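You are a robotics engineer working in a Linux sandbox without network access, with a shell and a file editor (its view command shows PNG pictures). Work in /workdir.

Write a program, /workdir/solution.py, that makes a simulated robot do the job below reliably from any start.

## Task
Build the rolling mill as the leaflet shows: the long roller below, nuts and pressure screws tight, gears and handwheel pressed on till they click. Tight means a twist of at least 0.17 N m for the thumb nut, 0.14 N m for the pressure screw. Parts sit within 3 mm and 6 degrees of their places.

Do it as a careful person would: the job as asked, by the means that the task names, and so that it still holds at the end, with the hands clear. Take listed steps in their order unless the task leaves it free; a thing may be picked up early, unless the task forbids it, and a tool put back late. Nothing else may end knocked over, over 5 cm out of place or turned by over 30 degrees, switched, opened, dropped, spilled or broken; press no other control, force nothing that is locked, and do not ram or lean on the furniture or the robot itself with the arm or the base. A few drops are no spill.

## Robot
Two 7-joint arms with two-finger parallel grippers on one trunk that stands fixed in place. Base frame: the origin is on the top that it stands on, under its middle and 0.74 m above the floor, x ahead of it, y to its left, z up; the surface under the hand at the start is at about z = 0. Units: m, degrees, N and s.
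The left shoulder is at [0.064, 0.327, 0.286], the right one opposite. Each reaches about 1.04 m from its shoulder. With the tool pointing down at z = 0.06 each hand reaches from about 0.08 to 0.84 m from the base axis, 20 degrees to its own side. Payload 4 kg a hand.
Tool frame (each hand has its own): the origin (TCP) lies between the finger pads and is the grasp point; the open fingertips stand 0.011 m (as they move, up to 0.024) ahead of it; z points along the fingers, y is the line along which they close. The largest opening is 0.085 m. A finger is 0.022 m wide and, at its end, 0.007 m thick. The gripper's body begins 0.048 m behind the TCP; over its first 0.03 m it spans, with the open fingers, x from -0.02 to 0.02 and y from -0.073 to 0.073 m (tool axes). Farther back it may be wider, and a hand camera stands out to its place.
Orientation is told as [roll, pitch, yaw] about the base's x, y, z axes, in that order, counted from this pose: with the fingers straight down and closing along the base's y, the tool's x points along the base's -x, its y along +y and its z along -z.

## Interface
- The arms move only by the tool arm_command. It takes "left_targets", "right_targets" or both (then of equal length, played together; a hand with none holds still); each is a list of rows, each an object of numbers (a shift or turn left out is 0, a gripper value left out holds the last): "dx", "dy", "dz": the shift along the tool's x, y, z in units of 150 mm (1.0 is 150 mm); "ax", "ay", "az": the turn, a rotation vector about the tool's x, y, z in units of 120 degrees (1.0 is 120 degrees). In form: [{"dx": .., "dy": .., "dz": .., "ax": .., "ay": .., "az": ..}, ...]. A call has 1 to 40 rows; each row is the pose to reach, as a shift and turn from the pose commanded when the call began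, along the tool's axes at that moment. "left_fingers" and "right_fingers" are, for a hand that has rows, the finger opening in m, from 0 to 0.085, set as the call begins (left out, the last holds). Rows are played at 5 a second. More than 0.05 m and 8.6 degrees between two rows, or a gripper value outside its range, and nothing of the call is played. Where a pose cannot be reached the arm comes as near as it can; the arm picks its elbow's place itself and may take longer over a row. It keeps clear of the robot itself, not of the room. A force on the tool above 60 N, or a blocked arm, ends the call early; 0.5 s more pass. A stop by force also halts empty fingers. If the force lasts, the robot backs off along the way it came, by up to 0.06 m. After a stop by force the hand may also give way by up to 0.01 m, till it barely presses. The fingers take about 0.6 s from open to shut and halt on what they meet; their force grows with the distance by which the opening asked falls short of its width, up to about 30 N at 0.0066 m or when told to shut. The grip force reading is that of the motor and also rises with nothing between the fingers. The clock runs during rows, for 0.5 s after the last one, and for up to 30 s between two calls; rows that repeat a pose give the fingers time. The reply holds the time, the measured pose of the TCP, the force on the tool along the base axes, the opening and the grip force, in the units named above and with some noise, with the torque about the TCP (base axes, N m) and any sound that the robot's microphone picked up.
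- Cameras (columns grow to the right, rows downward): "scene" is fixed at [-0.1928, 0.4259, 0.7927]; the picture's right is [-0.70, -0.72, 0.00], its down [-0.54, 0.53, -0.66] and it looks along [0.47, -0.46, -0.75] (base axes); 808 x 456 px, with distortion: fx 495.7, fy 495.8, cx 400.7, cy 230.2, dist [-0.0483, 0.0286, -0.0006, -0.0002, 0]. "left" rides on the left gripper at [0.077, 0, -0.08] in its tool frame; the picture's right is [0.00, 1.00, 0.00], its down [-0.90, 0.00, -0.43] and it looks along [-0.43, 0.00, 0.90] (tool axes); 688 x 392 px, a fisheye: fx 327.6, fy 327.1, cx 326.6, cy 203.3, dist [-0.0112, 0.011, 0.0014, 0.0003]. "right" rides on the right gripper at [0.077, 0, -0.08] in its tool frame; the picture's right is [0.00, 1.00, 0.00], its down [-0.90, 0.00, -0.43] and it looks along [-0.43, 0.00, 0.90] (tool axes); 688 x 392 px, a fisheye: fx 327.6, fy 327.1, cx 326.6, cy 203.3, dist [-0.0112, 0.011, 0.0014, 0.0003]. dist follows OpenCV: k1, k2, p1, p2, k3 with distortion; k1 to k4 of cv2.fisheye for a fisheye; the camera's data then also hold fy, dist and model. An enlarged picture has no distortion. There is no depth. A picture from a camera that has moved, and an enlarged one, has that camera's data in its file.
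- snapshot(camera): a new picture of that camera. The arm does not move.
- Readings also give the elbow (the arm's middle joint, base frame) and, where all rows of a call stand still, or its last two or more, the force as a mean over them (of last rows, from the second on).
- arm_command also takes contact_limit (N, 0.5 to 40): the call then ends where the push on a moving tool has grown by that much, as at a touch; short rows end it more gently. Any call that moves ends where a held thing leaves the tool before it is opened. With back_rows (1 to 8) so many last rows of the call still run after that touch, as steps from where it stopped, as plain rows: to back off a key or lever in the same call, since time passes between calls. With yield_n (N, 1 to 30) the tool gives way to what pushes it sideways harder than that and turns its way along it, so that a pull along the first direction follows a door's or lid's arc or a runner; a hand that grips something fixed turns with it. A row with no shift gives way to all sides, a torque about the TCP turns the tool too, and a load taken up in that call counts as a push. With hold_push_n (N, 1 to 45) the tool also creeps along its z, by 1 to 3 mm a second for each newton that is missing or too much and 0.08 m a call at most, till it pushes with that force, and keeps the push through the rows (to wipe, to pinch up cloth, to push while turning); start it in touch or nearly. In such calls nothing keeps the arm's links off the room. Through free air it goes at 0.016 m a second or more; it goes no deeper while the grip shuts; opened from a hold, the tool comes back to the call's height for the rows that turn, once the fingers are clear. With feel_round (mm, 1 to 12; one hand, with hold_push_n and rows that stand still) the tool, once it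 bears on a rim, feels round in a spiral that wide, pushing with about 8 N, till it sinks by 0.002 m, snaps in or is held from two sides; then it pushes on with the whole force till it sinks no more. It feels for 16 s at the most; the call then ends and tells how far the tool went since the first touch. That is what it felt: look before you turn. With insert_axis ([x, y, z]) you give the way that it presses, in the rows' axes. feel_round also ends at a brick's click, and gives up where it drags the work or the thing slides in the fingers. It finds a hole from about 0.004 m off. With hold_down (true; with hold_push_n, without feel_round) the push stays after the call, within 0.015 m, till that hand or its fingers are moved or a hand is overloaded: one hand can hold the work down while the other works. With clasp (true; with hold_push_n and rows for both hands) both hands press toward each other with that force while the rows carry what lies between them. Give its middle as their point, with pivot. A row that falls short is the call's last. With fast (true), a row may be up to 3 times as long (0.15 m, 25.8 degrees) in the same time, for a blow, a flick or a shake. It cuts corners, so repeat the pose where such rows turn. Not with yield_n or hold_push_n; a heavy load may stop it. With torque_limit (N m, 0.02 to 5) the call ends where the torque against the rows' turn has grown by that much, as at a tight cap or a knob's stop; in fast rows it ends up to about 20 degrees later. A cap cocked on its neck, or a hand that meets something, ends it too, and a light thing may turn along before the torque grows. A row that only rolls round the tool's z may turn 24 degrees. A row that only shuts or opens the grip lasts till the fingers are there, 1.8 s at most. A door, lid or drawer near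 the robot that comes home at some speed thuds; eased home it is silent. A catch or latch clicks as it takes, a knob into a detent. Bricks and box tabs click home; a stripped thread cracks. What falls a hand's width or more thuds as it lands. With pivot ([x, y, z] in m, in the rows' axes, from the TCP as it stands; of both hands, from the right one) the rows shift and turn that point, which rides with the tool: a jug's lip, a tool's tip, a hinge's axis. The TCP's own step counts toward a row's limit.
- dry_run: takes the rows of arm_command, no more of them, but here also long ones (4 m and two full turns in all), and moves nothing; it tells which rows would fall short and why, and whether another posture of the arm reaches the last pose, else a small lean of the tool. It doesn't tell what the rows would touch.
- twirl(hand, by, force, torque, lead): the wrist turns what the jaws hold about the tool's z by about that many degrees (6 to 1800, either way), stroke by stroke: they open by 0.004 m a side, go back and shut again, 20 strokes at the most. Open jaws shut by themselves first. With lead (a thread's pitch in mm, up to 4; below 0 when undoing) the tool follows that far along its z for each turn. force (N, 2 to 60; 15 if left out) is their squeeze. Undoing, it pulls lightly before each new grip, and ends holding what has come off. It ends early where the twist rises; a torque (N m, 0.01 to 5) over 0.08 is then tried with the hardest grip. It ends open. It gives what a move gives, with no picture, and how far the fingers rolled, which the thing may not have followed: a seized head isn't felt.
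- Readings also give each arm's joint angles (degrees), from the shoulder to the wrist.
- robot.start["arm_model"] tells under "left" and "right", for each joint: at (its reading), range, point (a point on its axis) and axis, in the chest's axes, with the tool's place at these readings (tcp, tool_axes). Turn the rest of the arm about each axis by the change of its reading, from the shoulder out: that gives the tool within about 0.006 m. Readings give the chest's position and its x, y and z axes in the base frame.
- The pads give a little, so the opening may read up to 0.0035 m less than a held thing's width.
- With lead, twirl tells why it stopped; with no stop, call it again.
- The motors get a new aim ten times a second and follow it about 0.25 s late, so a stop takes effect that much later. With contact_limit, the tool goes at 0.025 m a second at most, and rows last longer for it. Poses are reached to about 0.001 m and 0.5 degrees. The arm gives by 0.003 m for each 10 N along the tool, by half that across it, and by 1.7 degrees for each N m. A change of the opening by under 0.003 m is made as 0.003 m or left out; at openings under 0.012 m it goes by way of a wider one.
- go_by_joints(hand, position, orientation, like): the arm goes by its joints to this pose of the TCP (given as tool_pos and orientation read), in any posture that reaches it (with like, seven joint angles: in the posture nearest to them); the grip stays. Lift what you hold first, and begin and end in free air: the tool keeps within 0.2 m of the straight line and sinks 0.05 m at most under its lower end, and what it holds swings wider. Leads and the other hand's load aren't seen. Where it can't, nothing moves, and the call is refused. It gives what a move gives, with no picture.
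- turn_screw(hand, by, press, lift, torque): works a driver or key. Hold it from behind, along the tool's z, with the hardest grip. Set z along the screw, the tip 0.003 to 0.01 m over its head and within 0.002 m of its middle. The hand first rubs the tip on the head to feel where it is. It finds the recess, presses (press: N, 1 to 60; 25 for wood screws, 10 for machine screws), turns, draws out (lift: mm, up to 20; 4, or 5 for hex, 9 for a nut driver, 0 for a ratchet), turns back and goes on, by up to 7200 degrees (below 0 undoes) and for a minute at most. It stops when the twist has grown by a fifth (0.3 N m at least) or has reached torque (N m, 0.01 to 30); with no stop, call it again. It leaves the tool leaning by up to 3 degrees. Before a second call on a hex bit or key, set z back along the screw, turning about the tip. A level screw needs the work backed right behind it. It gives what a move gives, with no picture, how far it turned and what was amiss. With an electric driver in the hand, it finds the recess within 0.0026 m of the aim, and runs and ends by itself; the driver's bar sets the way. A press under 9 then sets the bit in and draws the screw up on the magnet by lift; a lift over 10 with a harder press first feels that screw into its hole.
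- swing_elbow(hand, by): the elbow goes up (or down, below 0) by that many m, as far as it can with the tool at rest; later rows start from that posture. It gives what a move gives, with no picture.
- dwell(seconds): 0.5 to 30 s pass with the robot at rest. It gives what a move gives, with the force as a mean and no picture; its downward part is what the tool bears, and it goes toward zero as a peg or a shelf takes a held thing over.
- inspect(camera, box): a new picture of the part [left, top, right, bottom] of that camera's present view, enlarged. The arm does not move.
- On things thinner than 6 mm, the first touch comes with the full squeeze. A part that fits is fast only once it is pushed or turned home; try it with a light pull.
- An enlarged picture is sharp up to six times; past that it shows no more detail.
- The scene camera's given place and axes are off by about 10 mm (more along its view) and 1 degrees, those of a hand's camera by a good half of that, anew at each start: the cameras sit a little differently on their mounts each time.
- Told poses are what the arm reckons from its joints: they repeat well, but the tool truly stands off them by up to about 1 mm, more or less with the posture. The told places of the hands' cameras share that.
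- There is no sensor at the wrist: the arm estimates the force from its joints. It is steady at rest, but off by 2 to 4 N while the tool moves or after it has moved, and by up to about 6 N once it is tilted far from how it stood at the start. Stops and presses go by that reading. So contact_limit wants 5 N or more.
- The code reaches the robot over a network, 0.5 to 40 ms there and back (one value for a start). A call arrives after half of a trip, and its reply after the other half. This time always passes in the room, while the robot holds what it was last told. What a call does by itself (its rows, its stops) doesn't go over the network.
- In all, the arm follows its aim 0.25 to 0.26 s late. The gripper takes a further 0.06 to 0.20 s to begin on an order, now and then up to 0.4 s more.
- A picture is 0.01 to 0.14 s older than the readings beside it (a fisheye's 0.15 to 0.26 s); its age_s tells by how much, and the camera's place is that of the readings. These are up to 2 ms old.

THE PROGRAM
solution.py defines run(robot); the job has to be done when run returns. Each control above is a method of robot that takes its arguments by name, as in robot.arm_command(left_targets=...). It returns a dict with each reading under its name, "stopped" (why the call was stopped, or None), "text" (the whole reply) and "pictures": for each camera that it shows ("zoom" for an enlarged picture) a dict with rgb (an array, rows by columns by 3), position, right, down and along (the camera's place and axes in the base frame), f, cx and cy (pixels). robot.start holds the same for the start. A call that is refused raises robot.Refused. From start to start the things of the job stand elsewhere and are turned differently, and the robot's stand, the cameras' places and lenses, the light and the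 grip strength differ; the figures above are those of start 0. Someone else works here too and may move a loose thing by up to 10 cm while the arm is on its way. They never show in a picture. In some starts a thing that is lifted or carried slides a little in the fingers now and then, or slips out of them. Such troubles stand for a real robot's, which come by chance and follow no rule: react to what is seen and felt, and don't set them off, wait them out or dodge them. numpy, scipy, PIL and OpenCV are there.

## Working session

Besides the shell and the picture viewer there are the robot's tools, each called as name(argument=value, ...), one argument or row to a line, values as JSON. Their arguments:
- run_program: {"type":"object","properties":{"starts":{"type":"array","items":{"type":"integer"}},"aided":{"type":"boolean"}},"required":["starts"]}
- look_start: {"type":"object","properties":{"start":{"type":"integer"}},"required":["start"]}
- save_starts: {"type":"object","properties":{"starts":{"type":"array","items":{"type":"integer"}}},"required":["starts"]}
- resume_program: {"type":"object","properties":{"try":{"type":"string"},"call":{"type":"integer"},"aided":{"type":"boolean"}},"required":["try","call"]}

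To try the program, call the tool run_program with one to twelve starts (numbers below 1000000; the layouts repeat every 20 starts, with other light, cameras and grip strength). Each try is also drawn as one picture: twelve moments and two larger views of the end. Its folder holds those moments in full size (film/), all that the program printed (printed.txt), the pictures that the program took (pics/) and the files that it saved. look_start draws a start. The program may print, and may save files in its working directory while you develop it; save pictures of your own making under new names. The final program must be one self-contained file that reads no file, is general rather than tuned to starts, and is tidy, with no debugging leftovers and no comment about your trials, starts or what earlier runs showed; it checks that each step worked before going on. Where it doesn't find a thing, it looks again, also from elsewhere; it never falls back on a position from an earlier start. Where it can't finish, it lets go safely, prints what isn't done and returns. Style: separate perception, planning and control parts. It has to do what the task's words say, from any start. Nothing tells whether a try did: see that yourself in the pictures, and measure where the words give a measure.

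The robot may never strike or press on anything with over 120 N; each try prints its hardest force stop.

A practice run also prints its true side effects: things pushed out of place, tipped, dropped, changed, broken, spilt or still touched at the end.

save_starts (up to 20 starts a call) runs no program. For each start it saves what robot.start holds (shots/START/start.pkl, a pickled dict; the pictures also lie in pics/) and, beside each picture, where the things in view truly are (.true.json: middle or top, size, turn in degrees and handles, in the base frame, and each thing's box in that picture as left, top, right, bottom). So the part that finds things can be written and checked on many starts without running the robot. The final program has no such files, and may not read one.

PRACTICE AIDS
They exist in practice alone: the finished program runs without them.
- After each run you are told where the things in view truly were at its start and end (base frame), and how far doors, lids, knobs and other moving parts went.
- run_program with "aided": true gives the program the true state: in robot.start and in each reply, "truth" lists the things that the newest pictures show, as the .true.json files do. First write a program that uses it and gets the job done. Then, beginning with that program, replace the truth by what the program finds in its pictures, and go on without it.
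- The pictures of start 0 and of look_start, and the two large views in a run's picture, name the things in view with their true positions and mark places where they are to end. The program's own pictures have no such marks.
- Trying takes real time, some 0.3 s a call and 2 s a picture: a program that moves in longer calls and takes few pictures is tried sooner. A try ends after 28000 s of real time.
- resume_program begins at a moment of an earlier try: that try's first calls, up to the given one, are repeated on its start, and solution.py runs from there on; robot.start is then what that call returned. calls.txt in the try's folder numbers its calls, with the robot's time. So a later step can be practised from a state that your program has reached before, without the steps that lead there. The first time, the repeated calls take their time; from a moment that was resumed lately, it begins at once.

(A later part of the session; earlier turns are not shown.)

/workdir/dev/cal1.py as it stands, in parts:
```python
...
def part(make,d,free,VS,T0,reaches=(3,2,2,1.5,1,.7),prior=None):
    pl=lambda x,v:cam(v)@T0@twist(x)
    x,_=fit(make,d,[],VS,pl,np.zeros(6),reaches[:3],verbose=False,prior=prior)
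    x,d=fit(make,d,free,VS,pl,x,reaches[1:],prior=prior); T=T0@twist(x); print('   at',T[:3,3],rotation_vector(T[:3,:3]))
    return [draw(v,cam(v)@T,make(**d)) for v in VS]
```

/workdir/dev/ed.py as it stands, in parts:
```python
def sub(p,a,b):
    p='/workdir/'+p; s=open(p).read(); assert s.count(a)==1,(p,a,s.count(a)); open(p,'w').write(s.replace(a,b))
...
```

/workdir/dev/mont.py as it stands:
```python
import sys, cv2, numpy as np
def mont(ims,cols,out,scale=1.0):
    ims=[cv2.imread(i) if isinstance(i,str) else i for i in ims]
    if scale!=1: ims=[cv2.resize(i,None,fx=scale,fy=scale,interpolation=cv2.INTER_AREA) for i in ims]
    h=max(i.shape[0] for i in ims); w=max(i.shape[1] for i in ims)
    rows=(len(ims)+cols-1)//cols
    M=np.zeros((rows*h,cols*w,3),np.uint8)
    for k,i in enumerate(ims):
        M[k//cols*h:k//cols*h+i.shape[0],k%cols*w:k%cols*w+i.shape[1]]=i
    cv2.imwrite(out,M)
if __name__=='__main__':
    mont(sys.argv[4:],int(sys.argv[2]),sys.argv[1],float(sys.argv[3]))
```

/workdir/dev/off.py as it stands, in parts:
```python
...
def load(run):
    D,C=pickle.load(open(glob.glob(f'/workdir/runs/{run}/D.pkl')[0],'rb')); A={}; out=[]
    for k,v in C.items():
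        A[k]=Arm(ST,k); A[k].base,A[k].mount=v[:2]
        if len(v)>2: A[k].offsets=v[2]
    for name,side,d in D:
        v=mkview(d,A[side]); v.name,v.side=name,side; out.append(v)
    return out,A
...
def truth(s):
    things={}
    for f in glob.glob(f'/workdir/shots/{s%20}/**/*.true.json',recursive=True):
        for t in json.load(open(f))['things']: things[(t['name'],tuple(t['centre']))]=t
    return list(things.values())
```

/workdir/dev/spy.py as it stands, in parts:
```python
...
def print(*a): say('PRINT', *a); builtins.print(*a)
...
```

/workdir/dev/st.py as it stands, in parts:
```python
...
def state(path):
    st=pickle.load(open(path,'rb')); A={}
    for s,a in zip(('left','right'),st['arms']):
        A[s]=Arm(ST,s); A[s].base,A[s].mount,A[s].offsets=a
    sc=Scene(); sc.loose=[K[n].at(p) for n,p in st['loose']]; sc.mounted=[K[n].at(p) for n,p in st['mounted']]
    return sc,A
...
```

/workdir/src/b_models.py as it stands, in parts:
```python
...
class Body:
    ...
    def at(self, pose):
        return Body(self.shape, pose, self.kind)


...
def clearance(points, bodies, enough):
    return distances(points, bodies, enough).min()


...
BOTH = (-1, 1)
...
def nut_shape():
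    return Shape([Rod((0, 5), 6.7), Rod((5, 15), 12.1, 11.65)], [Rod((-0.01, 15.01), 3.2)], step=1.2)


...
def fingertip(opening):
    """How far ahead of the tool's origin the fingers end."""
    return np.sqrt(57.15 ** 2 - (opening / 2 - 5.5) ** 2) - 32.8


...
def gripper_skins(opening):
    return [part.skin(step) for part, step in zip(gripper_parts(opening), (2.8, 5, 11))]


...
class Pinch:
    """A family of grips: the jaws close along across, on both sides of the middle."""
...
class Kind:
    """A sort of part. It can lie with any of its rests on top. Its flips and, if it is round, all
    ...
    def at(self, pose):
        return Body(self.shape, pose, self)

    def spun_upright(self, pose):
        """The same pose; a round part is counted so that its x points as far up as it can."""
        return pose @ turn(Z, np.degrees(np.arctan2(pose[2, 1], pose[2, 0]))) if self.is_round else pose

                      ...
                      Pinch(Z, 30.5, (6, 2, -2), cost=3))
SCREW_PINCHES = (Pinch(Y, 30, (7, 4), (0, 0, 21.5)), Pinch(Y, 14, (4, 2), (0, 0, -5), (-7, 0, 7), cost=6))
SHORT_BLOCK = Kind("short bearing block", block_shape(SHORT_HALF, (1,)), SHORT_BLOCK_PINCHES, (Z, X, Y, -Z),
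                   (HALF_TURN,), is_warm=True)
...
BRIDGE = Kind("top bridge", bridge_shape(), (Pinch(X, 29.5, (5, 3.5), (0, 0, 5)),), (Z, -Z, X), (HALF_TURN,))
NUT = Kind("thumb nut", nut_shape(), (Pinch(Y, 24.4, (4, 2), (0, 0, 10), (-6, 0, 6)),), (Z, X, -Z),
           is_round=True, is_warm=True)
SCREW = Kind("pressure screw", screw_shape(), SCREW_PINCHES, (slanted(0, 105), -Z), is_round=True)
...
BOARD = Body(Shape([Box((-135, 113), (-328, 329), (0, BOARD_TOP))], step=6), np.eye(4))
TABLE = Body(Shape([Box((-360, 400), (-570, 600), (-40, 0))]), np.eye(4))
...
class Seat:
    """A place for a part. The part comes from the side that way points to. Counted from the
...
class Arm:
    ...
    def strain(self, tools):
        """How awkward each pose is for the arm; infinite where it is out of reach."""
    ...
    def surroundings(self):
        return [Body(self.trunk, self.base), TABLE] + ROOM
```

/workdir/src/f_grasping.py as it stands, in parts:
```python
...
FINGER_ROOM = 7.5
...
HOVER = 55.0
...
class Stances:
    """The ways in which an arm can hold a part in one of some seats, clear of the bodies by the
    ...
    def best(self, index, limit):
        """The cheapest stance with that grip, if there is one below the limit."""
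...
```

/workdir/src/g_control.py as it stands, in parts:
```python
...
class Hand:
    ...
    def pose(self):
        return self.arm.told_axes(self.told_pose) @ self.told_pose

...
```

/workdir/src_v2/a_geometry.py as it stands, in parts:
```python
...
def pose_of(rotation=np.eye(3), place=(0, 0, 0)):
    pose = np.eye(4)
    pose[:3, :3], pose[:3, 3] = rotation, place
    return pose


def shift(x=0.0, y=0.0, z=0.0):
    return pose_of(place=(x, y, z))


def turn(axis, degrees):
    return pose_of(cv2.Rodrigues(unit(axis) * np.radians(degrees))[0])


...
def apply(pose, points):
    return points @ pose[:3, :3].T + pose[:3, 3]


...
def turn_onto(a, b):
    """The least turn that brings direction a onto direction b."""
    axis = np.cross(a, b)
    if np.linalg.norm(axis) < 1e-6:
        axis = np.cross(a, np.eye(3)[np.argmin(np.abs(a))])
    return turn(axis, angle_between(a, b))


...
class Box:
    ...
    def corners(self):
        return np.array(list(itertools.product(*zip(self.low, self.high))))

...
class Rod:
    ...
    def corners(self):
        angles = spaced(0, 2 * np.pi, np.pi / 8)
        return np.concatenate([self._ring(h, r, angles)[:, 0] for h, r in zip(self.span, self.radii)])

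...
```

```bash
cd /workdir && cat src/d_recognition.py && cat dev/w7.py dev/w8.py dev/st.py dev/ed.py dev/lg.sh
```

```text
# ======================================================================================
# Perception: finding and following the loose parts
# ======================================================================================

TABLE_GRID = plane_grid(np.eye(4), 3.0, 200)
PATTERN_SAMPLES = 48
CHANCE_AGREEMENT = 0.4
LEAST_EVIDENCE = 18.0
LIKELY, CONFIRMED, RECOGNISED, SURE = 0.35, 0.42, 0.5, 0.66


def all_directions(count):
    heights, angles = spaced(-1, 1, 2 / count), np.arange(count) * np.pi * (3 - np.sqrt(5))
    return np.c_[np.sqrt(1 - heights ** 2)[:, None] * np.c_[np.cos(angles), np.sin(angles)], heights]


class Catalogue:
    """All the ways in which a part can lie, and the edges that it shows to each side."""

    def __init__(self, kind):
        self.kind, shape = kind, kind.shape
        self.middle = (shape.low + shape.high) / 2
        self.cell = max(1.2, np.linalg.norm(shape.corners - self.middle, axis=1).max() / 16)
        self.sides, faces = all_directions(300), []
        for side in self.sides:
            samples = np.array(shape.edges_seen_from(self.middle + 300 * side))
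            faces.append(samples[:, np.linspace(0, samples.shape[1] - 1, PATTERN_SAMPLES).astype(int)])
        self.points, self.directions = np.swapaxes(faces, 0, 1)
        self.rotations = np.array([(turn(Z, yaw) @ turn_onto(up, Z))[:3, :3]
                                   for up in self.ups() for yaw in range(0, 360, 10)])
        self.heights = np.max(self.rotations[:, 2] @ (self.middle - shape.corners).T, axis=1)

    def ups(self):
        """Directions, in the part's axes, that differ in what is on top."""
        if self.kind.is_round:
            ups = np.array([slanted(0, 180 - slope) for slope in range(0, 91 if self.kind.flips else 181, 12)])
        else:
            ups = all_directions(240)
            ups = ups[np.argmax(ups @ self.kind.symmetries[:, :3, :3] @ np.array([0.01, 1, 1]), axis=0) == 0]
        return np.vstack([self.kind.rests, ups])

    def guesses(self, spot, views, count):
        """The likeliest such parts near the spot, each with its score."""
        places = np.c_[np.tile(spot[:2], (len(self.heights), 1)), ground_under(spot) + self.heights]
        lifts, layers = np.arange(-12, 19, 2.5 * self.cell), []
        for view in views:
            edge_map = EdgeMap(view, shift(*spot), self.cell, 46)
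            sides = np.argmax((view.eye - spot) @ self.rotations @ self.sides.T, axis=1)
            points, directions = (samples[sides] @ self.rotations.transpose(0, 2, 1)
                                  for samples in (self.points - self.middle, self.directions))
            scores = edge_map.scores(points + places[:, None], directions, 17)
            parallax = np.round(lifts[:, None] * (view.eye - spot)[1::-1] / (view.eye - spot)[2] / self.cell)
            layers.append([scores[:, r:r + 27, c:c + 27] for r, c in np.clip(4 - parallax, 0, 8).astype(int)])
        scores, shifts = map(np.concatenate, zip(*(edge_map.best(sum(layer)) for layer in zip(*layers))))
        found = []
        for k in np.argsort(-scores)[:150]:
            lift, attitude = divmod(k, len(places))
            place = places[attitude] + shifts[k] + lifts[lift] * Z
            pose = pose_of(self.rotations[attitude], place) @ shift(*-self.middle)
            gaps = [gap_between(self.kind.nearest_alike(pose, other.pose), other.pose) for _, other in found]
            if all(distance > 5 * self.cell or angle > 25 for distance, angle in gaps):
                found.append((scores[k] / len(views), self.kind.at(pose)))
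            if len(found) == count:
                break
        return found


catalogue = lru_cache(maxsize=None)(Catalogue)


def views_of(body, views, others, count=4):
    """The views that show most of the body, and largest."""
    skin = apply(body.pose, body.shape.skin(8))
    near = [view for view in views if view.shows(skin).mean() > 0.6]
    shares = [view.shows(skin[skin[:, 2] >= np.median(skin[:, 2])], others).mean() for view in near]
    order = sorted(zip(near, shares), key=lambda pair: pair[0].pixel_size(body.place) / (pair[1] + 0.01))
    return [view for view, share in order if share > 0.5][:count]


def refined(body, views, others, reach=3.0):
    """The body fitted to the views; one view alone can hardly tell its distance."""
    sights = np.array([unit(body.place - view.eye) for view in views])
    depth = 6 if np.min(sights @ sights.T) < 0.98 else 1
    return fit_body(body, views, others, (6, 6, depth, 12, 12, 12), reach * np.array([1, 0.8, 0.6, 0.45, 0.35, 0.3]),
                    views[0].facing(body.place)[:3, :3])


def evidence(body, views, others):
    """How much speaks for the body: its length of edge that the views show beyond chance, less
    what it floats above or sinks into the others. Also gives the share of edges shown."""
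    edges = outlines(views, body, others)
    share = agreement(body, views, others)
    length = body.shape.step * sum(len(edge.points) for edge in edges) / max(len(edges), 1)
    gap = clearance(apply(body.pose, body.shape.skin(2.5)), others + [TABLE], 10)
    return (share - CHANCE_AGREEMENT - 0.04 * max(abs(gap) - 1.5, 0)) * length, share


def has_its_colour(body, views):
    """Whether the body shows as much more red than blue as its kind should."""
    skin = apply(body.pose, body.shape.skin(3))
    colours = np.concatenate([view.shades(skin[None], 1.0)[0] for view in views])
    warmth = np.median(colours[:, 0] - colours[:, 2])
    return warmth > 0.22 if body.kind.is_warm else warmth < 0.4


def levelled(body):
    """The body set exactly into a resting attitude, if it is nearly in one."""
    pose = body.kind.spun_upright(body.pose)
    rests = np.concatenate([body.kind.symmetries[:, :3, :3] @ rest for rest in body.kind.rests])
    up = pose[:3, :3] @ rests[np.argmax(rests @ pose[2, :3])]
    if angle_between(up, Z) < min(8, 250 / body.shape.radius):
        middle = apply(pose, catalogue(body.kind).middle)
        pose = shift(*middle) @ turn_onto(up, Z) @ shift(*-middle) @ pose
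    return body.at(pose)


def settled(body):
    """The body set right onto the board or the table, if it is nearly there."""
    body = levelled(body)
    skin = apply(body.pose, body.shape.skin(2.5))
    gap = np.min(skin[:, 2] - ground_under(skin))
    return body.at(moved(body.pose, -gap * Z)) if abs(gap) < 2.5 else body


def polished(body, views, others):
    """The best fit among the body and what it is easily taken for: itself turned over or shifted."""
    middle = shift(*catalogue(body.kind).middle)
    changes = ([np.eye(4)] + [middle @ turn(axis, 180) @ inverse(middle) for axis in (X, Y)]
               + [shift(*side * 2.5 * axis) for axis in (X, Y, Z) for side in BOTH])
    fits = [refined(body.at(body.pose @ change), views, others, 2.0) for change in changes]
    return max(fits, key=lambda fit: evidence(fit, views, others)[0])


def candidates_at(spot, views, kinds, others):
    """Parts of these kinds that may lie at the spot, each with its evidence and share of edges."""
    views = views_of(Body(Shape([Rod((0, 10), 20)]), shift(*spot)), views, others)
    guesses = [guess for kind in kinds if views for guess in catalogue(kind).guesses(spot, views[:3], 3)]
    fits = [refined(body, views, others, 1.8 * catalogue(body.kind).cell)
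            for score, body in guesses if score > LIKELY and has_its_colour(body, views)]
    judged = sorted(((*evidence(body, views, others), body) for body in fits), key=lambda candidate: -candidate[0])
    if judged and judged[0][1] > CONFIRMED:
        best = polished(judged[0][2], views, others)
        judged[0] = (*evidence(best, views, others), best)
    return [(worth, share, body) for worth, share, body in judged
            if share > RECOGNISED and worth > LEAST_EVIDENCE
            and clearance(apply(body.pose, body.shape.core), others, 0) > -1.5]


def silhouettes(view, bodies):
    """A mask of the picture's parts that the bodies may cover."""
    mask = np.zeros(view.rgb.shape[:2], np.uint8)
    for body in bodies:
        for solid in body.shape.solids:
            pixels = np.clip(view.project(apply(body.pose, solid.corners())), -2e4, 2e4)
            cv2.fillConvexPoly(mask, cv2.convexHull(pixels.astype(np.int32)), 1)
    return mask


def ground_under(points):
    on_board = BOARD.distance(points * (1, 1, 0) + BOARD_TOP / 2 * Z) < 0
    return np.where(on_board, BOARD_TOP, 0.0)


def unexplained_edges(view, bodies):
    """How busy the view is with edges that none of the bodies accounts for, on a coarse grid
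    over the table, and how much of each cell it shows."""
    middle = view.middle_at(20)
    half = int(min(0.75 * view.rgb.shape[0] * view.pixel_size(middle), 260))
    grid = plane_grid(shift(*middle), 1.0, half)
    shades = view.shades(grid, 0.6)
    slope = np.linalg.norm(np.dstack([cv2.Sobel(shades, -1, 1, 0), cv2.Sobel(shades, -1, 0, 1)]), axis=2) / 4
    gripper = [Body(part, view.tool) for part in gripper_parts(round(view.opening))[:2]]
    covered = silhouettes(view, [body for body in bodies if body is not BOARD] + gripper)
    for pixel in view.project(BOARD.shape.edges_seen_from(view.eye)[0]):
        cv2.circle(covered, np.clip(pixel, -1e4, 1e4).astype(int).tolist(), int(3.5 / view.pixel_size(middle)), 1, -1)
    covered = cv2.remap(covered, view.project(grid).astype(np.float32), None, cv2.INTER_NEAREST, borderValue=1)
    shown = np.float32(cv2.dilate(covered, np.ones((7, 7))) == 0)
    cells = np.float32(TABLE_GRID[..., :2] - middle[:2] + half)
    return [cv2.remap(cv2.GaussianBlur(layer, (0, 0), 10), cells, None, cv2.INTER_LINEAR)
            for layer in (np.clip((slope - 0.08) / 0.2, 0, 1) * shown, shown)]


def unexplained_spots(views, bodies):
    """Places where something lies besides the bodies, the plainest first."""
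    busy, shown = sum(np.array(unexplained_edges(view, bodies)) for view in views)
    busy = busy / (shown + 0.5) * (TABLE.distance(TABLE_GRID - 15 * Z) < -14)
    peaks = (busy >= cv2.dilate(busy, np.ones((7, 7)))) & (busy > 0.04)
    spots = TABLE_GRID[peaks][np.argsort(-busy[peaks])]
    return spots + (ground_under(spots) + 12)[:, None] * Z


def find_parts(views, missing, known, hidden_by):
    """The parts of the missing kinds, counted, that best explain what the known bodies don't.
    It goes in rounds, as a part may stand out only once its neighbour is accounted for."""
    def chosen(least_share=0.0):
        parts = []
        for _, share, body in sorted(candidates, key=lambda candidate: -candidate[0]):
            others = [part for part, _ in parts]
            is_wanted = sum(part.kind is body.kind for part in others) < missing[body.kind]
            if is_wanted and clearance(apply(body.pose, body.shape.core), others, 0) >= 0:
                parts.append((body, share))
        return [body for body, share in parts if share > least_share]

    candidates, tried = [], []
    for _ in range(3):
        spots = unexplained_spots(views, known + hidden_by + chosen())
        for spot in [spot for spot in spots if all(np.linalg.norm(spot - old) > 7 for old in tried)][:11]:
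            sure = chosen(SURE)
            kinds = list(missing - Counter(body.kind for body in sure))
            if not kinds:
                return sure
            if clearance(spot[None], sure, 5) >= 5:
                candidates += candidates_at(spot, views, kinds, known + sure)
                tried.append(spot)
    return chosen()


def followed(body, views, others):
    """The body as the views show it near where it was, or None if it has gone."""
    fit = polished(body, views, others)
    if agreement(fit, views, others) < CONFIRMED or gap_between(fit.pose, body.pose)[0] > 8:
        return None
    fit = fit_body(levelled(fit), views, others, (3, 3, 3, 0.01, 0.01, 3), (1.5, 1, 0.7, 0.5))
    return fit.at(body.kind.nearest_alike(fit.pose, body.pose))


def seen_in_hand(load, view, others):
    """The load, a body in the tool's axes, as the view shows it; it may have slid downwards."""
    body = load.at(view.tool @ load.pose)
    across = view.tool[:3, 1]
    level = unit(np.cross(across, Z))
    axes = np.c_[level, across, np.cross(level, across)]
    starts = [body.at(moved(body.pose, -drop * axes[:, 2])) for drop in (0, 2.5, 5, 8)]
    fits = [fit_body(start, [view], others, (0.15, 1, 3, 0.5, 3, 0.5), (2.5, 2, 1.5, 1, 0.7, 0.5), axes)
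            for start in starts]
    shares = [agreement(fit, [view], others) for fit in fits]
    best = np.argmax(shares - np.array([0, 0.03, 0.03, 0.05]))
    return load.at(inverse(view.tool) @ fits[best].pose), shares[best]


def mill_shift(view, others):
    """How the mill's frame, as this view shows it, stands off its reckoned place."""
    return fit_body(FRAME, [view], others, (1, 1, 0.1, 0.02, 0.02, 0.15), (1.5, 1, 0.7, 0.5)).pose


class Scene:
    """What is known to be on the bench."""

    def __init__(self):
        self.fixed, self.mounted, self.loose = [FRAME, BOARD] + kit_fixtures(), [], []

    def bodies(self, but=None):
        return [body for body in self.fixed + self.mounted + self.loose if body is not but]

    @property
    def missing(self):
        return Counter(seat.kind for seat in SEATS) - Counter(body.kind for body in self.bodies())

    def add(self, parts):
        self.loose += [settled(part) for part in parts]

    def forget_parts_for(self, seat):
        self.loose = [part for part in self.loose if part.kind is not seat.kind or seat.guides(part)]

    def update(self, views, hidden_by):
        """Follows the loose parts that the views show, and looks in them for those that are missing."""
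        for body in list(self.loose):
            showing = views_of(body, views, self.bodies(but=body))
            if len(showing) > 1:
                self.loose.remove(body)
                self.add(filter(None, [followed(body, showing, self.bodies())]))
        if self.missing:
            self.add(find_parts(views, self.missing, self.bodies(), hidden_by))
from st import *
for run in ('026_start5',):
    sc,A=state(f'../runs/{run}/state12.pkl'); part=[b for b in sc.loose if b.kind is SCREW][0]
    print(run,part.place,'axis',part.pose[:3,2],'base',apply(inverse(A['left'].base),part.place))
    for s,arm in A.items():
        lying = Seat("old place", part.kind, part.kind.spun_upright(part.pose), HOVER, 10)
        S=Stances(arm,[lying],sc.bodies(but=part),0.8); print(s,'finite',np.isfinite(S.costs).sum())
        explain(arm,[lying],SCREW,sc.bodies(but=part),14)
        if s=='right':
            t=S.tools.reshape(-1,4,4); t=t[t[:,2,2]<-0.5]; a=arm.angles(t); print(a[np.argsort(a[:,3])[:5]].round())
print(ST['arm_model']['left']['range'], ST['arm_model']['right']['range'], A['left'].shoulder, A['left'].upper, A['left'].fore, A['left'].last)
from st import *
for run,n in (('026_start5',12),('026_start9',12),('026_start7',4)):
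    sc,A=state(f'../runs/{run}/state{n:02d}.pkl'); t=time.process_time()
    tr=next_transfer(sc,{a:0 for a in A.values()},[],SEATS[n])
    print(run,'%.0fs'%(time.process_time()-t),tr and (tr.arm.side,tr.putting.seat.name,round(tr.cost,1),tr.taking.grip.width,tr.taking.tool[:3,2],tr.taking.tool[:3,1],tr.arm.angles([tr.taking.tool]).round()))
from off import *
STEPS=leaflet_steps()
K={st.kind.name:st.kind for st in SEATS}
def state(path):
    st=pickle.load(open(path,'rb')); A={}
    for s,a in zip(('left','right'),st['arms']):
        A[s]=Arm(ST,s); A[s].base,A[s].mount,A[s].offsets=a
    sc=Scene(); sc.loose=[K[n].at(p) for n,p in st['loose']]; sc.mounted=[K[n].at(p) for n,p in st['mounted']]
    return sc,A
def why(arm,tool,op,bodies):
    r=[]
    for nm,skin in zip('fkr',gripper_skins(round(op))):
        for b in bodies+arm.surroundings():
            c=clearance(apply(tool,skin),[b],30)
            if c<(14,15,18)['fkr'.index(nm)] or (b.shape is arm.trunk and c<26): r.append((nm,b.kind.name if b.kind else b.place.round().tolist(),round(c,1)))
    return r, round(clearance(arm.links(arm.angles([tool])[0])[1],arm.surroundings(),200)), arm.strain([tool]).round(1), arm.angles([tool]).round()
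def explain(arm,seats,kind,bodies,n=6,pick=lambda g:True):
    S=Stances(arm,seats,bodies,0.8); g=S.grips; S.costs[[not pick(x) for x in g]]=np.inf; idx=np.argsort(S.costs.ravel())[:n]
    for i in idx:
        k,o=divmod(i,S.costs.shape[1])
        if not np.isfinite(S.costs[k,o]): break
        seat,pose,drop=S.options[o]; t=seat.out(pose,drop)@g[k].pose; res='ok'
        for d in np.arange(0,seat.clear-drop+7,7):
            bad=[(op,why2(arm,seat.out(t,d),op,bodies)) for op in (g[k].width+FINGER_ROOM,g[k].width) if hand_clearance(arm,seat.out(t,d),op,bodies,3)<0.8]
            if bad: res=(d,bad[0]); break
        print('  c%.1f'%S.costs[k,o],'z',t[:3,2],'y',t[:3,1],'grip',inverse(g[k].pose)[:3,3],res)
def why2(arm,tool,op,bodies):
    r=[]
    for nm,skin in zip('fkr',gripper_skins(round(op))):
        for b in bodies+arm.surroundings():
            c=clearance(apply(tool,skin),[b],30)
            if c<(.8,1.8,4.8)['fkr'.index(nm)] or (b.shape is arm.trunk and c<12.8): r.append((nm,b.kind.name if b.kind else ('trunk' if b.shape is arm.trunk else b.place.round().tolist()),float(round(c,1))))
    return r
def run_view(run,call,side,opening,pkl='state00.pkl'):
    d=f'/workdir/runs/{run}/'; calls=[int(l.split()[0]) for l in open(d+'calls.txt') if l.split()[-1]=='inspect']
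    fs=sorted(glob.glob(d+'pics/*_zoom.json'),key=lambda f:int(f.split('/')[-1].split('_')[0])); f=fs[calls.index(call)]
    pic=json.load(open(f)); pic['rgb']=cv2.imread(f[:-4]+'png')[:,:,::-1].copy()
    st=pickle.load(open(d+pkl,'rb')); cam=st['lens'][side=='right'][1]
    return View(pic,state(d+pkl)[1][side],camera_pose(pic)@inverse(cam),opening)
def inspects(run,a,b): return [int(l.split()[0]) for l in open(f'/workdir/runs/{run}/calls.txt') if l.split()[-1]=='inspect' and a<=int(l.split()[0])<=b]
def sub(p,a,b):
    p='/workdir/'+p; s=open(p).read(); assert s.count(a)==1,(p,a,s.count(a)); open(p,'w').write(s.replace(a,b))
def between(p,a,b,new):
    p='/workdir/'+p; s=open(p).read(); i=s.index(a); j=s.index(b,i) if b else len(s); open(p,'w').write(s[:i]+new+s[j:])
#!/bin/bash
# lg.sh RUN : the log without routine moves
grep -v '\(go_by_joints\|[LR] travel\|[LR] look_at\).*o[0-9.]* *$' /workdir/runs/$1/log.txt | grep -v 'mill shift' | sed "s/{'contact_limit': 6.0}//; s/<run//; s/array//g; s/bearing //; s/  */ /g; s/'[a-z]*_fingers': //; s/STOP stopped in row \([0-9]*\).*\(heard.*\)/STOP\1 \2/; s/STOP stopped in row \([0-9]*\)[^:]*: \(.\{22\}\).*/STOP\1 \2/" | cut -c1-${2:-170}
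```

```bash
cd /workdir && ls runs/026_start5 | head -50; cat runs/026_start5/printed.txt | tail -20; cd dev && OMP_NUM_THREADS=1 python w7.py 2>&1 | cut -c1-260
```

```text
calls.txt
film
film.png
log.txt
pics
printed.txt
solution.py
state00.pkl
state01.pkl
state02.pkl
state03.pkl
state04.pkl
state05.pkl
state06.pkl
state07.pkl
state08.pkl
state09.pkl
state10.pkl
state11.pkl
state12.pkl
v0109_follow0.jpg
v0109_follow1.jpg
v0118_hand.jpg
v0121_hand.jpg
v0131_follow0.jpg
v0131_follow1.jpg
v0140_follow0.jpg
v0140_follow1.jpg
v0149_hand.jpg
v0152_hand.jpg
v0161_follow0.jpg
v0161_follow1.jpg
v0168_follow0.jpg
v0168_follow1.jpg
v0176_hand.jpg
v0179_hand.jpg
v0187_follow0.jpg
v0187_follow1.jpg
v0195_follow0.jpg
v0195_follow1.jpg
v0204_follow0.jpg
v0204_follow1.jpg
v0212_follow0.jpg
v0212_follow1.jpg
v0221_hand.jpg
v0224_hand.jpg
v0233_follow0.jpg
v0233_follow1.jpg
v0243_follow0.jpg
v0243_follow1.jpg
Trouble: the tall bearing block does not lie as it did.
Trouble: no pressure screw is found that a hand could bring.
Not done: pressure screw, brass gear, black gear, handwheel.
026_start5 [-176.41 -248.56   10.34] axis [-0.16 -0.95  0.26] base [ 147.93 -345.42   10.61]
left finite 136
  c1.4 z [ 0.  0. -1.] y [-0.99  0.17  0.  ] grip [11.83  0.   19.04] (np.float64(0.0), (21.5, [('k', 'trunk', -22.6), ('r', 'trunk', -11.8)]))
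  c1.4 z [ 0.  0. -1.] y [-0.99  0.17  0.  ] grip [11.83  0.   19.04] (np.float64(0.0), (21.5, [('k', 'trunk', -22.6), ('r', 'trunk', -11.8)]))
  c1.4 z [ 0.  0. -1.] y [-0.99  0.17  0.  ] grip [11.83  0.   21.04] (np.float64(0.0), (21.5, [('k', 'trunk', -22.6), ('r', 'trunk', -11.8)]))
  c1.4 z [ 0.  0. -1.] y [-0.99  0.17  0.  ] grip [11.83  0.   21.04] (np.float64(0.0), (21.5, [('k', 'trunk', -22.6), ('r', 'trunk', -11.8)]))
  c1.4 z [ 0.  0. -1.] y [-0.99  0.17  0.  ] grip [ 4.83  0.   19.04] (np.float64(0.0), (21.5, [('k', 'trunk', -22.7), ('r', 'trunk', -12.5)]))
  c1.4 z [ 0.  0. -1.] y [-0.99  0.17  0.  ] grip [ 4.83  0.   19.04] (np.float64(0.0), (21.5, [('k', 'trunk', -22.7), ('r', 'trunk', -12.5)]))
  c1.4 z [ 0.  0. -1.] y [-0.99  0.17  0.  ] grip [ 4.83  0.   21.04] (np.float64(0.0), (21.5, [('k', 'trunk', -22.7), ('r', 'trunk', -12.5)]))
  c1.4 z [ 0.  0. -1.] y [-0.99  0.17  0.  ] grip [ 4.83  0.   21.04] (np.float64(0.0), (21.5, [('k', 'trunk', -22.7), ('r', 'trunk', -12.5)]))
  c1.6 z [-0.04 -0.26 -0.97] y [-0.99  0.17  0.  ] grip [12.    0.   22.33] (np.float64(0.0), (21.5, [('k', 'trunk', -21.7), ('r', 'trunk', -14.8)]))
  c1.6 z [-0.04 -0.26 -0.97] y [-0.99  0.17  0.  ] grip [12.    0.   22.33] (np.float64(0.0), (21.5, [('k', 'trunk', -21.7), ('r', 'trunk', -14.8)]))
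  c1.6 z [-0.04 -0.26 -0.97] y [-0.99  0.17  0.  ] grip [ 5.    0.   22.33] (np.float64(0.0), (21.5, [('k', 'trunk', -22.7), ('r', 'trunk', -15.7)]))
  c1.6 z [-0.04 -0.26 -0.97] y [-0.99  0.17  0.  ] grip [ 5.    0.   22.33] (np.float64(0.0), (21.5, [('k', 'trunk', -22.7), ('r', 'trunk', -15.7)]))
  c1.6 z [-0.04 -0.26 -0.97] y [-0.99  0.17  0.  ] grip [ 5.    0.   20.33] (np.float64(0.0), (21.5, [('k', 'trunk', -22.7), ('r', 'trunk', -14.1)]))
  c1.6 z [-0.04 -0.26 -0.97] y [-0.99  0.17  0.  ] grip [ 5.    0.   20.33] (np.float64(0.0), (21.5, [('k', 'trunk', -22.7), ('r', 'trunk', -14.1)]))
right finite 16
  c4.2 z [ 0.14  0.85 -0.5 ] y [-0.99  0.17  0.  ] grip [-5.56  0.   40.32] (np.float64(0.0), (37.5, [('r', [0.0, 0.0, 0.0], -19.9)]))
  c4.2 z [ 0.14  0.85 -0.5 ] y [-0.99  0.17  0.  ] grip [-5.56  0.   40.32] (np.float64(0.0), (37.5, [('r', [0.0, 0.0, 0.0], -19.9)]))
  c4.3 z [ 0.14  0.85 -0.5 ] y [-0.99  0.17  0.  ] grip [-5.56  0.   37.32] (np.float64(0.0), (37.5, [('r', [0.0, 0.0, 0.0], -18.6)]))
  c4.3 z [ 0.14  0.85 -0.5 ] y [-0.99  0.17  0.  ] grip [-5.56  0.   37.32] (np.float64(0.0), (37.5, [('r', [0.0, 0.0, 0.0], -18.6)]))
  c4.4 z [ 0.12  0.7  -0.71] y [-0.99  0.17  0.  ] grip [-10.75   0.    38.17] (np.float64(0.0), (37.5, [('k', 'trunk', 5.6)]))
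  c4.4 z [ 0.12  0.7  -0.71] y [-0.99  0.17  0.  ] grip [-10.75   0.    38.17] (np.float64(0.0), (37.5, [('k', 'trunk', 5.6)]))
  c4.5 z [ 0.12  0.7  -0.71] y [-0.99  0.17  0.  ] grip [-10.75   0.    35.17] (np.float64(0.0), (37.5, [('k', 'trunk', 3.7)]))
  c4.5 z [ 0.12  0.7  -0.71] y [-0.99  0.17  0.  ] grip [-10.75   0.    35.17] (np.float64(0.0), (37.5, [('k', 'trunk', 3.7)]))
  c4.6 z [-0.14 -0.85 -0.5 ] y [ 0.99 -0.17  0.  ] grip [ 3.46  0.   25.87] (np.float64(0.0), (21.5, [('k', 'trunk', -0.0), ('r', [0.0, 0.0, 0.0], -2.3), ('r', [0.0, 0.0, 0.0], -19.3)]))
  c4.6 z [-0.14 -0.85 -0.5 ] y [ 0.99 -0.17 -0.  ] grip [ 3.46  0.   25.87] (np.float64(0.0), (21.5, [('k', 'trunk', -0.0), ('r', [0.0, 0.0, 0.0], -2.3), ('r', [0.0, 0.0, 0.0], -19.3)]))
  c4.6 z [-0.14 -0.85 -0.5 ] y [ 0.99 -0.17  0.  ] grip [ 3.46  0.   23.87] (np.float64(0.0), (21.5, [('k', 'trunk', -1.5), ('r', [0.0, 0.0, 0.0], -2.0), ('r', [0.0, 0.0, 0.0], -19.7)]))
  c4.6 z [-0.14 -0.85 -0.5 ] y [ 0.99 -0.17 -0.  ] grip [ 3.46  0.   23.87] (np.float64(0.0), (21.5, [('k', 'trunk', -1.5), ('r', [0.0, 0.0, 0.0], -2.0), ('r', [0.0, 0.0, 0.0], -19.7)]))
  c5.2 z [-0.14 -0.85 -0.5 ] y [ 0.99 -0.17 -0.  ] grip [15.2   0.    4.35] (np.float64(0.0), (37.5, [('f', 'trunk', 10.5), ('k', 'trunk', -17.1), ('r', [0.0, 0.0, 0.0], 1.8), ('r', [0.0, 0.0, 0.0], -19.9)]))
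  c5.2 z [-0.14 -0.85 -0.5 ] y [ 0.99 -0.17  0.  ] grip [15.2   0.    4.35] (np.float64(0.0), (37.5, [('f', 'trunk', 10.5), ('k', 'trunk', -17.1), ('r', [0.0, 0.0, 0.0], 1.8), ('r', [0.0, 0.0, 0.0], -19.9)]))
[[-15.  59.   0. 119.   4.  59.  99.]
 [-15.  59.   0. 119.   4.  59. -81.]
 [-15.  59.   0. 119.   4.  59.  99.]
 [-15.  59.   0. 119.   4.  59. -81.]
 [-16.  59.   0. 119.   3.  59. -81.]]
[[-175.0, 175.0], [-126.0, 126.0], [-175.0, 175.0], [2.0, 145.0], [-175.0, 175.0], [-117.0, 117.0], [-175.0, 175.0]] [[-175.0, 175.0], [-126.0, 126.0], [-175.0, 175.0], [2.0, 145.0], [-175.0, 175.0], [-117.0, 117.0], [-175.0, 175.0]] [ 60.  329.9 285.9] 420.82
```

look_start(
  start=5,
)

```text
time_s: 0.0
left_tool_pos: [0.4478, 0.1043, 0.3212]
left_orientation: [0.0, -0.1, 0.0]
left_ft_force: [0.0, 0.0, 0.0]
left_torque: [0.0, 0.0, 0.0]
left_opening: 0.0851
left_finger_force: 0.1
left_joint angles: [12.4, 21.4, -26.3, 79.7, 9.5, 80.9, 141.4]
left_elbow: [0.209, 0.3033, 0.6789]
right_tool_pos: [0.4915, -0.2335, 0.2986]
right_orientation: [0.1, -0.2, -0.2]
right_ft_force: [0.0, 0.0, 0.0]
right_torque: [0.0, 0.0, 0.0]
right_opening: 0.0851
right_finger_force: 0.0
right_joint angles: [-26.3, 32.1, -65.2, 83.6, 29.2, 82.4, 140.7]
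right_elbow: [0.2521, -0.4347, 0.6452]
chest position: [0.0, -0.0001, 0.2858]
chest axes: [[1.0, -0.0002, 0.0], [0.0002, 1.0, 0.0], [0.0, 0.0, 1.0]]
pictures: runs/028_start5/pics/000_scene.png, runs/028_start5/pics/000_right.png, runs/028_start5/pics/000_left.png
```

View /workdir/runs/028_start5/pics/000_scene.png

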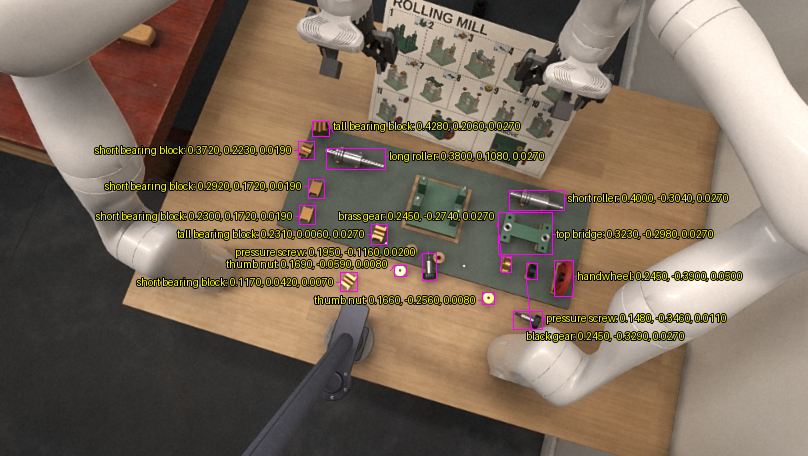

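```bash
cd /workdir && cat dev/off.py; ls shots; python - <<'E'
import json,glob,numpy as np
for s in range(20):
    fs=glob.glob(f'shots/{s}/pics/*true.json')
    seen={}
    for f in fs:
        d=json.load(open(f))
        if s==0 and not seen: print(str(d)[:600])
        for t in (d if isinstance(d,list) else d.get('things',[])):
            seen[t['name']]=t
    out=[]
    for n,t in seen.items():
        p=t.get('middle') or t.get('top')
        if p is None: continue
        r=min(np.hypot(p[0]-.06,abs(p[1])-.33),9); r0=np.hypot(p[0],p[1])
        if r<.16 or r0<.16: out.append((n,p,round(r,3),round(r0,3)))
    print(s,out)
E
```

```text
import sys,glob,pickle,time,json
sys.path.insert(0,'/workdir/dev')
exec(''.join(open(f).read() for f in sorted(glob.glob('/workdir/src/*.py'))))
from mont import mont
np.set_printoptions(precision=2,suppress=True,linewidth=170)
def mkview(d,cal):
    t=d['told']; pic=dict(rgb=cv2.imdecode(d['rgb'],1),f=d['f'],cx=d['c'][0],cy=d['c'][1],right=t[:3,0],down=t[:3,1],along=t[:3,2],position=t[:3,3]/1000)
    return View(pic,cal,d['tool'],d['opening'])
ST=pickle.load(open('/workdir/shots/0/start.pkl','rb'))
def load(run):
    D,C=pickle.load(open(glob.glob(f'/workdir/runs/{run}/D.pkl')[0],'rb')); A={}; out=[]
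    for k,v in C.items():
        A[k]=Arm(ST,k); A[k].base,A[k].mount=v[:2]
        if len(v)>2: A[k].offsets=v[2]
    for name,side,d in D:
        v=mkview(d,A[side]); v.name,v.side=name,side; out.append(v)
    return out,A
def draw(v,bodies,others=(),col=(0,255,255),im=None,r=16):
    im=v.rgb[:,:,::-1].copy() if im is None else im
    for b in bodies:
        o=Outline(v,b,[x for x in others if x is not b])
        for u in v.project(apply(b.pose,o.points)): cv2.circle(im,tuple(int(a) for a in u*16),r,col,-1,cv2.LINE_AA,4)
    return im
def show(p): return f"{p[:3,3]} {rotation_vector(p[:3,:3])}"
def truth(s):
    things={}
    for f in glob.glob(f'/workdir/shots/{s%20}/**/*.true.json',recursive=True):
        for t in json.load(open(f))['things']: things[(t['name'],tuple(t['centre']))]=t
    return list(things.values())
0
1
10
11
12
13
14
15
16
17
18
19
2
3
4
5
6
7
8
9
{'time_s': 0.0, 'things': [{'name': 'short bearing block', 'centre': [0.128, 0.174, 0.007], 'size': [0.023, 0.034, 0.014], 'yaw': -6.0, 'tilt': 0, 'foot_top_z': [0.0, 0.014], 'box': [370, 338, 393, 361]}, {'name': 'tall bearing block', 'centre': [0.231, 0.079, 0.027], 'size': [0.023, 0.034, 0.031], 'yaw': 124.0, 'tilt': 0, 'foot_top_z': [0.012, 0.043], 'box': [371, 267, 392, 289]}, {'name': 'short bearing block', 'centre': [0.23, 0.222, 0.019], 'size': [0.023, 0.034, 0.014], 'yaw': -90.0, 'tilt': 180, 'foot_top_z': [0.012, 0.026]}, {'name': 'short bearing block', 'centre': [0.312, 0.274, 0.019
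0 []
1 []
2 []
3 []
4 []
5 []
6 []
7 []
8 []
9 []
10 []
11 []
12 []
13 []
14 []
15 []
16 []
17 []
18 []
19 []
```

```bash
cd /workdir/dev && cat > w9.py <<'E'
from off import *
allp=[]
for s in range(20):
    out=[]
    for t in truth(s):
        p=t['centre']; r=np.hypot(p[0]-.06,abs(p[1])-.33); r0=np.hypot(p[0],p[1]); allp.append(p)
        if r<.14 or r0<.14: out.append((t['name'],p,round(r*1e3),round(r0*1e3)))
    print(s,out)
allp=np.array(allp); print(allp.min(0),allp.max(0))
E
python w9.py; grep -h "" ../runs/026_start9/printed.txt | tail; grep -l "moved" ../runs/02*/printed.txt | head
```

```text
0 [('pressure screw', [0.121, -0.241, 0.011], 108, 270)]
1 [('tall bearing block', [0.122, 0.023, 0.015], 313, 124), ('pressure screw', [0.19, -0.304, 0.02], 133, 358)]
2 [('short bearing block', [0.177, 0.26, 0.013], 136, 315)]
3 []
4 [('tall bearing block', [0.157, 0.283, 0.011], 108, 324)]
5 [('short bearing block', [0.117, 0.042, 0.007], 294, 124), ('pressure screw', [0.148, -0.346, 0.011], 89, 376), ('thumb nut', [0.166, -0.256, 0.008], 129, 305)]
6 [('pressure screw', [0.141, -0.232, 0.011], 127, 271)]
7 [('tall bearing block', [0.164, 0.239, 0.015], 138, 290), ('tall bearing block', [0.179, 0.323, 0.022], 119, 369), ('pressure screw', [0.161, -0.248, 0.011], 130, 296)]
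8 [('thumb nut', [0.129, 0.027, 0.008], 311, 132), ('thumb nut', [0.155, -0.328, 0.008], 95, 363)]
9 [('tall bearing block', [0.071, 0.08, 0.015], 250, 107), ('handwheel', [0.195, -0.34, 0.05], 135, 392), ('thumb nut', [0.11, -0.241, 0.008], 102, 265)]
10 [('short bearing block', [0.18, 0.272, 0.019], 133, 326), ('thumb nut', [0.108, -0.055, 0.008], 279, 121), ('pressure screw', [0.102, 0.233, 0.011], 106, 254), ('thumb nut', [0.107, -0.212, 0.008], 127, 237)]
11 [('thumb nut', [0.153, -0.234, 0.008], 134, 280)]
12 []
13 [('pressure screw', [0.132, 0.21, 0.011], 140, 248)]
14 [('short bearing block', [0.1, 0.234, 0.007], 104, 254), ('tall bearing block', [0.168, 0.251, 0.027], 134, 302), ('short bearing block', [0.18, 0.372, 0.019], 127, 413), ('pressure screw', [0.102, -0.095, 0.011], 239, 139)]
15 [('pressure screw', [0.168, 0.249, 0.01], 135, 300)]
16 []
17 [('thumb nut', [0.124, 0.064, 0.008], 274, 140)]
18 []
19 []
[ 0.07 -0.39  0.01] [0.43 0.41 0.05]
Trouble: the pressure screw does not lie as it did.
Trouble: no pressure screw is found that a hand could bring.
Not done: pressure screw, brass gear, black gear, handwheel.
../runs/025_start8/printed.txt
```

```bash
cd /workdir/dev && cat > w10.py <<'E'
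from st import *
sc,A=state('../runs/026_start5/state12.pkl'); part=[b for b in sc.loose if b.kind is SCREW][0]
bodies=sc.bodies(but=part); pose=part.kind.spun_upright(part.pose)
for s,arm in A.items():
  res=[]
  for w,mid in ((30,21.5),(14,-5)):
    tip=fingertip(w)
    for spin,angle,side,bite,step in itertools.product(range(-40,41,5),range(-60,61,10),BOTH,(7,4,2,0),(-6,0,6)):
        along=apply(turn(Y,angle),-X); across=side*Y
        g=pose_of(np.c_[np.cross(across,along),across,along],(0,0,mid))@shift(step,0,bite-tip)
        t=pose@turn(Z,spin)@g
        if t[2,2]>-.47 or not np.isfinite(arm.strain([t])[0]): continue
        op=round(w+FINGER_ROOM); sk=gripper_skins(op)
        tb=min(clearance(apply(t,k),bodies+[TABLE],5)-m for k,m in zip(sk,(0,1,4)))
        if tb<.8: continue
        tr=min(clearance(apply(t,k),arm.surroundings()[:1],50) for k in sk)
        res.append((round(tr,1),round(tb,1),w,spin,angle,side,bite,step,round(arm.strain([t])[0],1)))
  res.sort(reverse=True); print(s,len(res))
  for b in (7,4,2,0):
    for r in [r for r in res if r[6]==b][:4]: print('  ',[float(x) for x in r])
E
OMP_NUM_THREADS=1 python w10.py
```

```text
left 1014
   [-4.6, 1.0, 30.0, -15.0, 40.0, 1.0, 7.0, 6.0, 2.5]
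   [-6.0, 1.0, 30.0, -15.0, 30.0, 1.0, 7.0, 6.0, 1.8]
   [-6.7, 1.0, 30.0, -15.0, 20.0, 1.0, 7.0, 6.0, 1.7]
   [-6.7, 1.0, 30.0, -15.0, 20.0, -1.0, 7.0, -6.0, 1.7]
   [0.6, 1.0, 30.0, -20.0, 20.0, 1.0, 4.0, 6.0, 1.6]
   [0.6, 1.0, 30.0, -20.0, 20.0, -1.0, 4.0, -6.0, 1.6]
   [-0.6, 1.0, 14.0, -5.0, 40.0, 1.0, 4.0, 6.0, 5.3]
   [-3.4, 1.0, 30.0, -15.0, 40.0, 1.0, 4.0, 6.0, 2.5]
   [1.4, 1.0, 30.0, -20.0, 20.0, 1.0, 2.0, 6.0, 1.6]
   [1.4, 1.0, 30.0, -20.0, 20.0, -1.0, 2.0, -6.0, 1.6]
   [0.8, 1.0, 30.0, -20.0, 10.0, 1.0, 2.0, 0.0, 1.6]
   [0.8, 1.0, 30.0, -20.0, 10.0, -1.0, 2.0, 0.0, 1.6]
   [8.5, 1.0, 30.0, -25.0, 10.0, 1.0, 0.0, 0.0, 1.6]
   [8.5, 1.0, 30.0, -25.0, 10.0, -1.0, 0.0, 0.0, 1.6]
   [6.2, 1.0, 14.0, -15.0, 30.0, 1.0, 0.0, 6.0, 1.5]
   [2.2, 1.0, 30.0, -20.0, 20.0, 1.0, 0.0, 6.0, 1.6]
right 153
   [6.5, 1.0, 30.0, -15.0, -60.0, 1.0, 7.0, -6.0, 1.6]
   [6.5, 1.0, 30.0, -15.0, -60.0, -1.0, 7.0, 6.0, 3.9]
   [4.6, 1.0, 30.0, -5.0, -60.0, 1.0, 7.0, 0.0, 2.0]
   [3.7, 1.0, 30.0, 0.0, -60.0, 1.0, 7.0, 0.0, 2.2]
   [11.9, 1.0, 30.0, -20.0, -60.0, 1.0, 4.0, -6.0, 1.2]
   [11.9, 1.0, 30.0, -20.0, -60.0, -1.0, 4.0, 6.0, 2.5]
   [9.3, 1.0, 30.0, 0.0, -60.0, 1.0, 4.0, 6.0, 2.0]
   [8.2, 1.0, 30.0, -15.0, -60.0, 1.0, 4.0, -6.0, 1.5]
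   [17.5, 1.0, 30.0, -25.0, -60.0, 1.0, 2.0, -6.0, 0.9]
   [17.5, 1.0, 30.0, -25.0, -60.0, -1.0, 2.0, 6.0, 1.5]
   [13.1, 1.0, 30.0, -20.0, -60.0, 1.0, 2.0, -6.0, 1.2]
   [13.1, 1.0, 30.0, -20.0, -60.0, -1.0, 2.0, 6.0, 2.4]
   [20.6, 1.0, 30.0, -30.0, -50.0, 1.0, 0.0, -6.0, 1.3]
   [20.6, 1.0, 30.0, -30.0, -50.0, -1.0, 0.0, 6.0, 1.3]
   [20.4, 0.9, 30.0, -30.0, -60.0, 1.0, 0.0, -6.0, 0.6]
   [20.4, 0.9, 30.0, -30.0, -60.0, -1.0, 0.0, 6.0, 0.8]
```

```bash
cd /workdir/dev && cat > w11.py <<'E'
from st import *
import sys
sc,A=state('../runs/026_start5/state12.pkl')
rng=np.random.default_rng(1); bodies=[BOARD]
base=A['right'].base
def can(part,margin):
    lying = Seat("old place", part.kind, part.kind.spun_upright(part.pose), HOVER, 10)
    for s,arm in reversed(A.items()):
        S=Stances(arm,[lying],[],margin); b=S.costs.min(axis=1)
        for k in np.argsort(b)[:np.isfinite(b).sum()]:
            if S.best(k,np.inf): return s[0]
    return '-'
for name in sys.argv[1:]:
  kind=globals()[name]
  for rest in kind.rests[:3]:
    line=[]; t=time.process_time()
    for r in (80,88,96,104):
        res=''
        for yaw in range(0,360 if kind is SCREW else 180,30):
            if kind.is_round and abs(rest[2])==1 and yaw: break
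            p=apply(base,np.array([60+r*np.cos(.4),-330+r*np.sin(.4),0])); p[2]=-np.min(kind.shape.corners@rest)
            part=kind.at(shift(*p)@turn(Z,yaw+23)@turn_onto(rest,Z))
            res+=can(part,.8)
        line.append(f'{r}:{res}')
    print(name,rest,*line,'%.0fs'%(time.process_time()-t),flush=True)
E
export OMP_NUM_THREADS=1; (timeout 560 python w11.py SCREW NUT BRASS_GEAR > /tmp/a.txt &  timeout 560 python w11.py SHORT_BLOCK TALL_BLOCK > /tmp/b.txt; wait); cat /tmp/a.txt /tmp/b.txt
```

```text
SCREW [0.97 0.   0.26] 80:rr--rrrrr--r 88:rrr-rrrrr-rr 96:rrr-rrrrr-rr 104:rrr-rrrrr-rr 6s
SCREW [-0. -0. -1.] 80:r 88:r 96:r 104:r 0s
NUT [0. 0. 1.] 80:r 88:r 96:r 104:r 1s
NUT [1. 0. 0.] 80:r---rr 88:rrr-rr 96:rrrrrr 104:rrrrrr 2s
NUT [-0. -0. -1.] 80:- 88:- 96:- 104:l 4s
BRASS_GEAR [0. 0. 1.] 80:r 88:r 96:r 104:r 2s
SHORT_BLOCK [0. 0. 1.] 80:llrrrl 88:rrrrrr 96:rrrrrr 104:rrrrrr 2s
SHORT_BLOCK [1. 0. 0.] 80:rrrrrr 88:rrrrrr 96:rrrrrr 104:rrrrrr 1s
SHORT_BLOCK [0. 1. 0.] 80:rrrrrr 88:rrrrrr 96:rrrrrr 104:rrrrrr 1s
TALL_BLOCK [0. 0. 1.] 80:rrrrrr 88:rrrrrr 96:rrrrrr 104:rrrrrr 2s
TALL_BLOCK [1. 0. 0.] 80:rrrrrr 88:rrrrrr 96:rrrrrr 104:rrrrrr 1s
TALL_BLOCK [0. 1. 0.] 80:rrrrrr 88:rrrrrr 96:rrrrrr 104:rrrrrr 1s
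```

```bash
cd /workdir/dev && python - <<'E'
from ed import *
sub('src/b_models.py','''SCREW_PINCHES = (Pinch(Y, 30, (7, 4), (0, 0, 21.5)), Pinch(Y, 14, (4, 2), (0, 0, -5), (-7, 0, 7), cost=6))
''','''NUT_PINCHES = (Pinch(Y, 24.4, (4, 2), (0, 0, 10), (-6, 0, 6)), Pinch(Y, 24.4, (0,), (0, 0, 10), (-6, 0, 6), cost=6))
SCREW_PINCHES = (Pinch(Y, 30, (7, 4), (0, 0, 21.5)), Pinch(Y, 30, (2, 0), (0, 0, 21.5), (-6, 0, 6), cost=8),
                 Pinch(Y, 14, (4, 2), (0, 0, -5), (-7, 0, 7), cost=6))
''')
sub('src/b_models.py','''NUT = Kind("thumb nut", nut_shape(), (Pinch(Y, 24.4, (4, 2), (0, 0, 10), (-6, 0, 6)),), (Z, X, -Z),
           is_round=True, is_warm=True)''','''NUT = Kind("thumb nut", nut_shape(), NUT_PINCHES, (Z, X, -Z), is_round=True, is_warm=True)''')
E
export OMP_NUM_THREADS=1; (timeout 560 python w11.py SCREW NUT > /tmp/a.txt &  timeout 560 python w8.py > /tmp/b.txt; wait); cat /tmp/a.txt /tmp/b.txt
```

```text
SCREW [0.97 0.   0.26] 80:rr--rrrrr--r 88:rrrrrrrrrrrr 96:rrrrrrrrrrrr 104:rrrrrrrrrrrr 7s
SCREW [-0. -0. -1.] 80:r 88:r 96:r 104:r 0s
NUT [0. 0. 1.] 80:r 88:r 96:r 104:r 1s
NUT [1. 0. 0.] 80:r---rr 88:rrrrrr 96:rrrrrr 104:rrrrrr 3s
NUT [-0. -0. -1.] 80:r 88:r 96:r 104:r 1s
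026_start5 10s None
026_start9 7s (np.float64(1.0), 'free place', np.float64(14.5), 14, array([-0.16, -0.32, -0.93]), array([ 0.93,  0.26, -0.25]), array([[ -80.,   46.,    0.,   99.,  -36.,   21., -155.]]))
026_start7 5s (np.float64(1.0), 'free place', np.float64(10.8), 33.6, array([-0.11,  0.64, -0.76]), array([-0.57, -0.66, -0.48]), array([[-55.,  44.,   0., 141.,  28.,  36., -51.]]))
```

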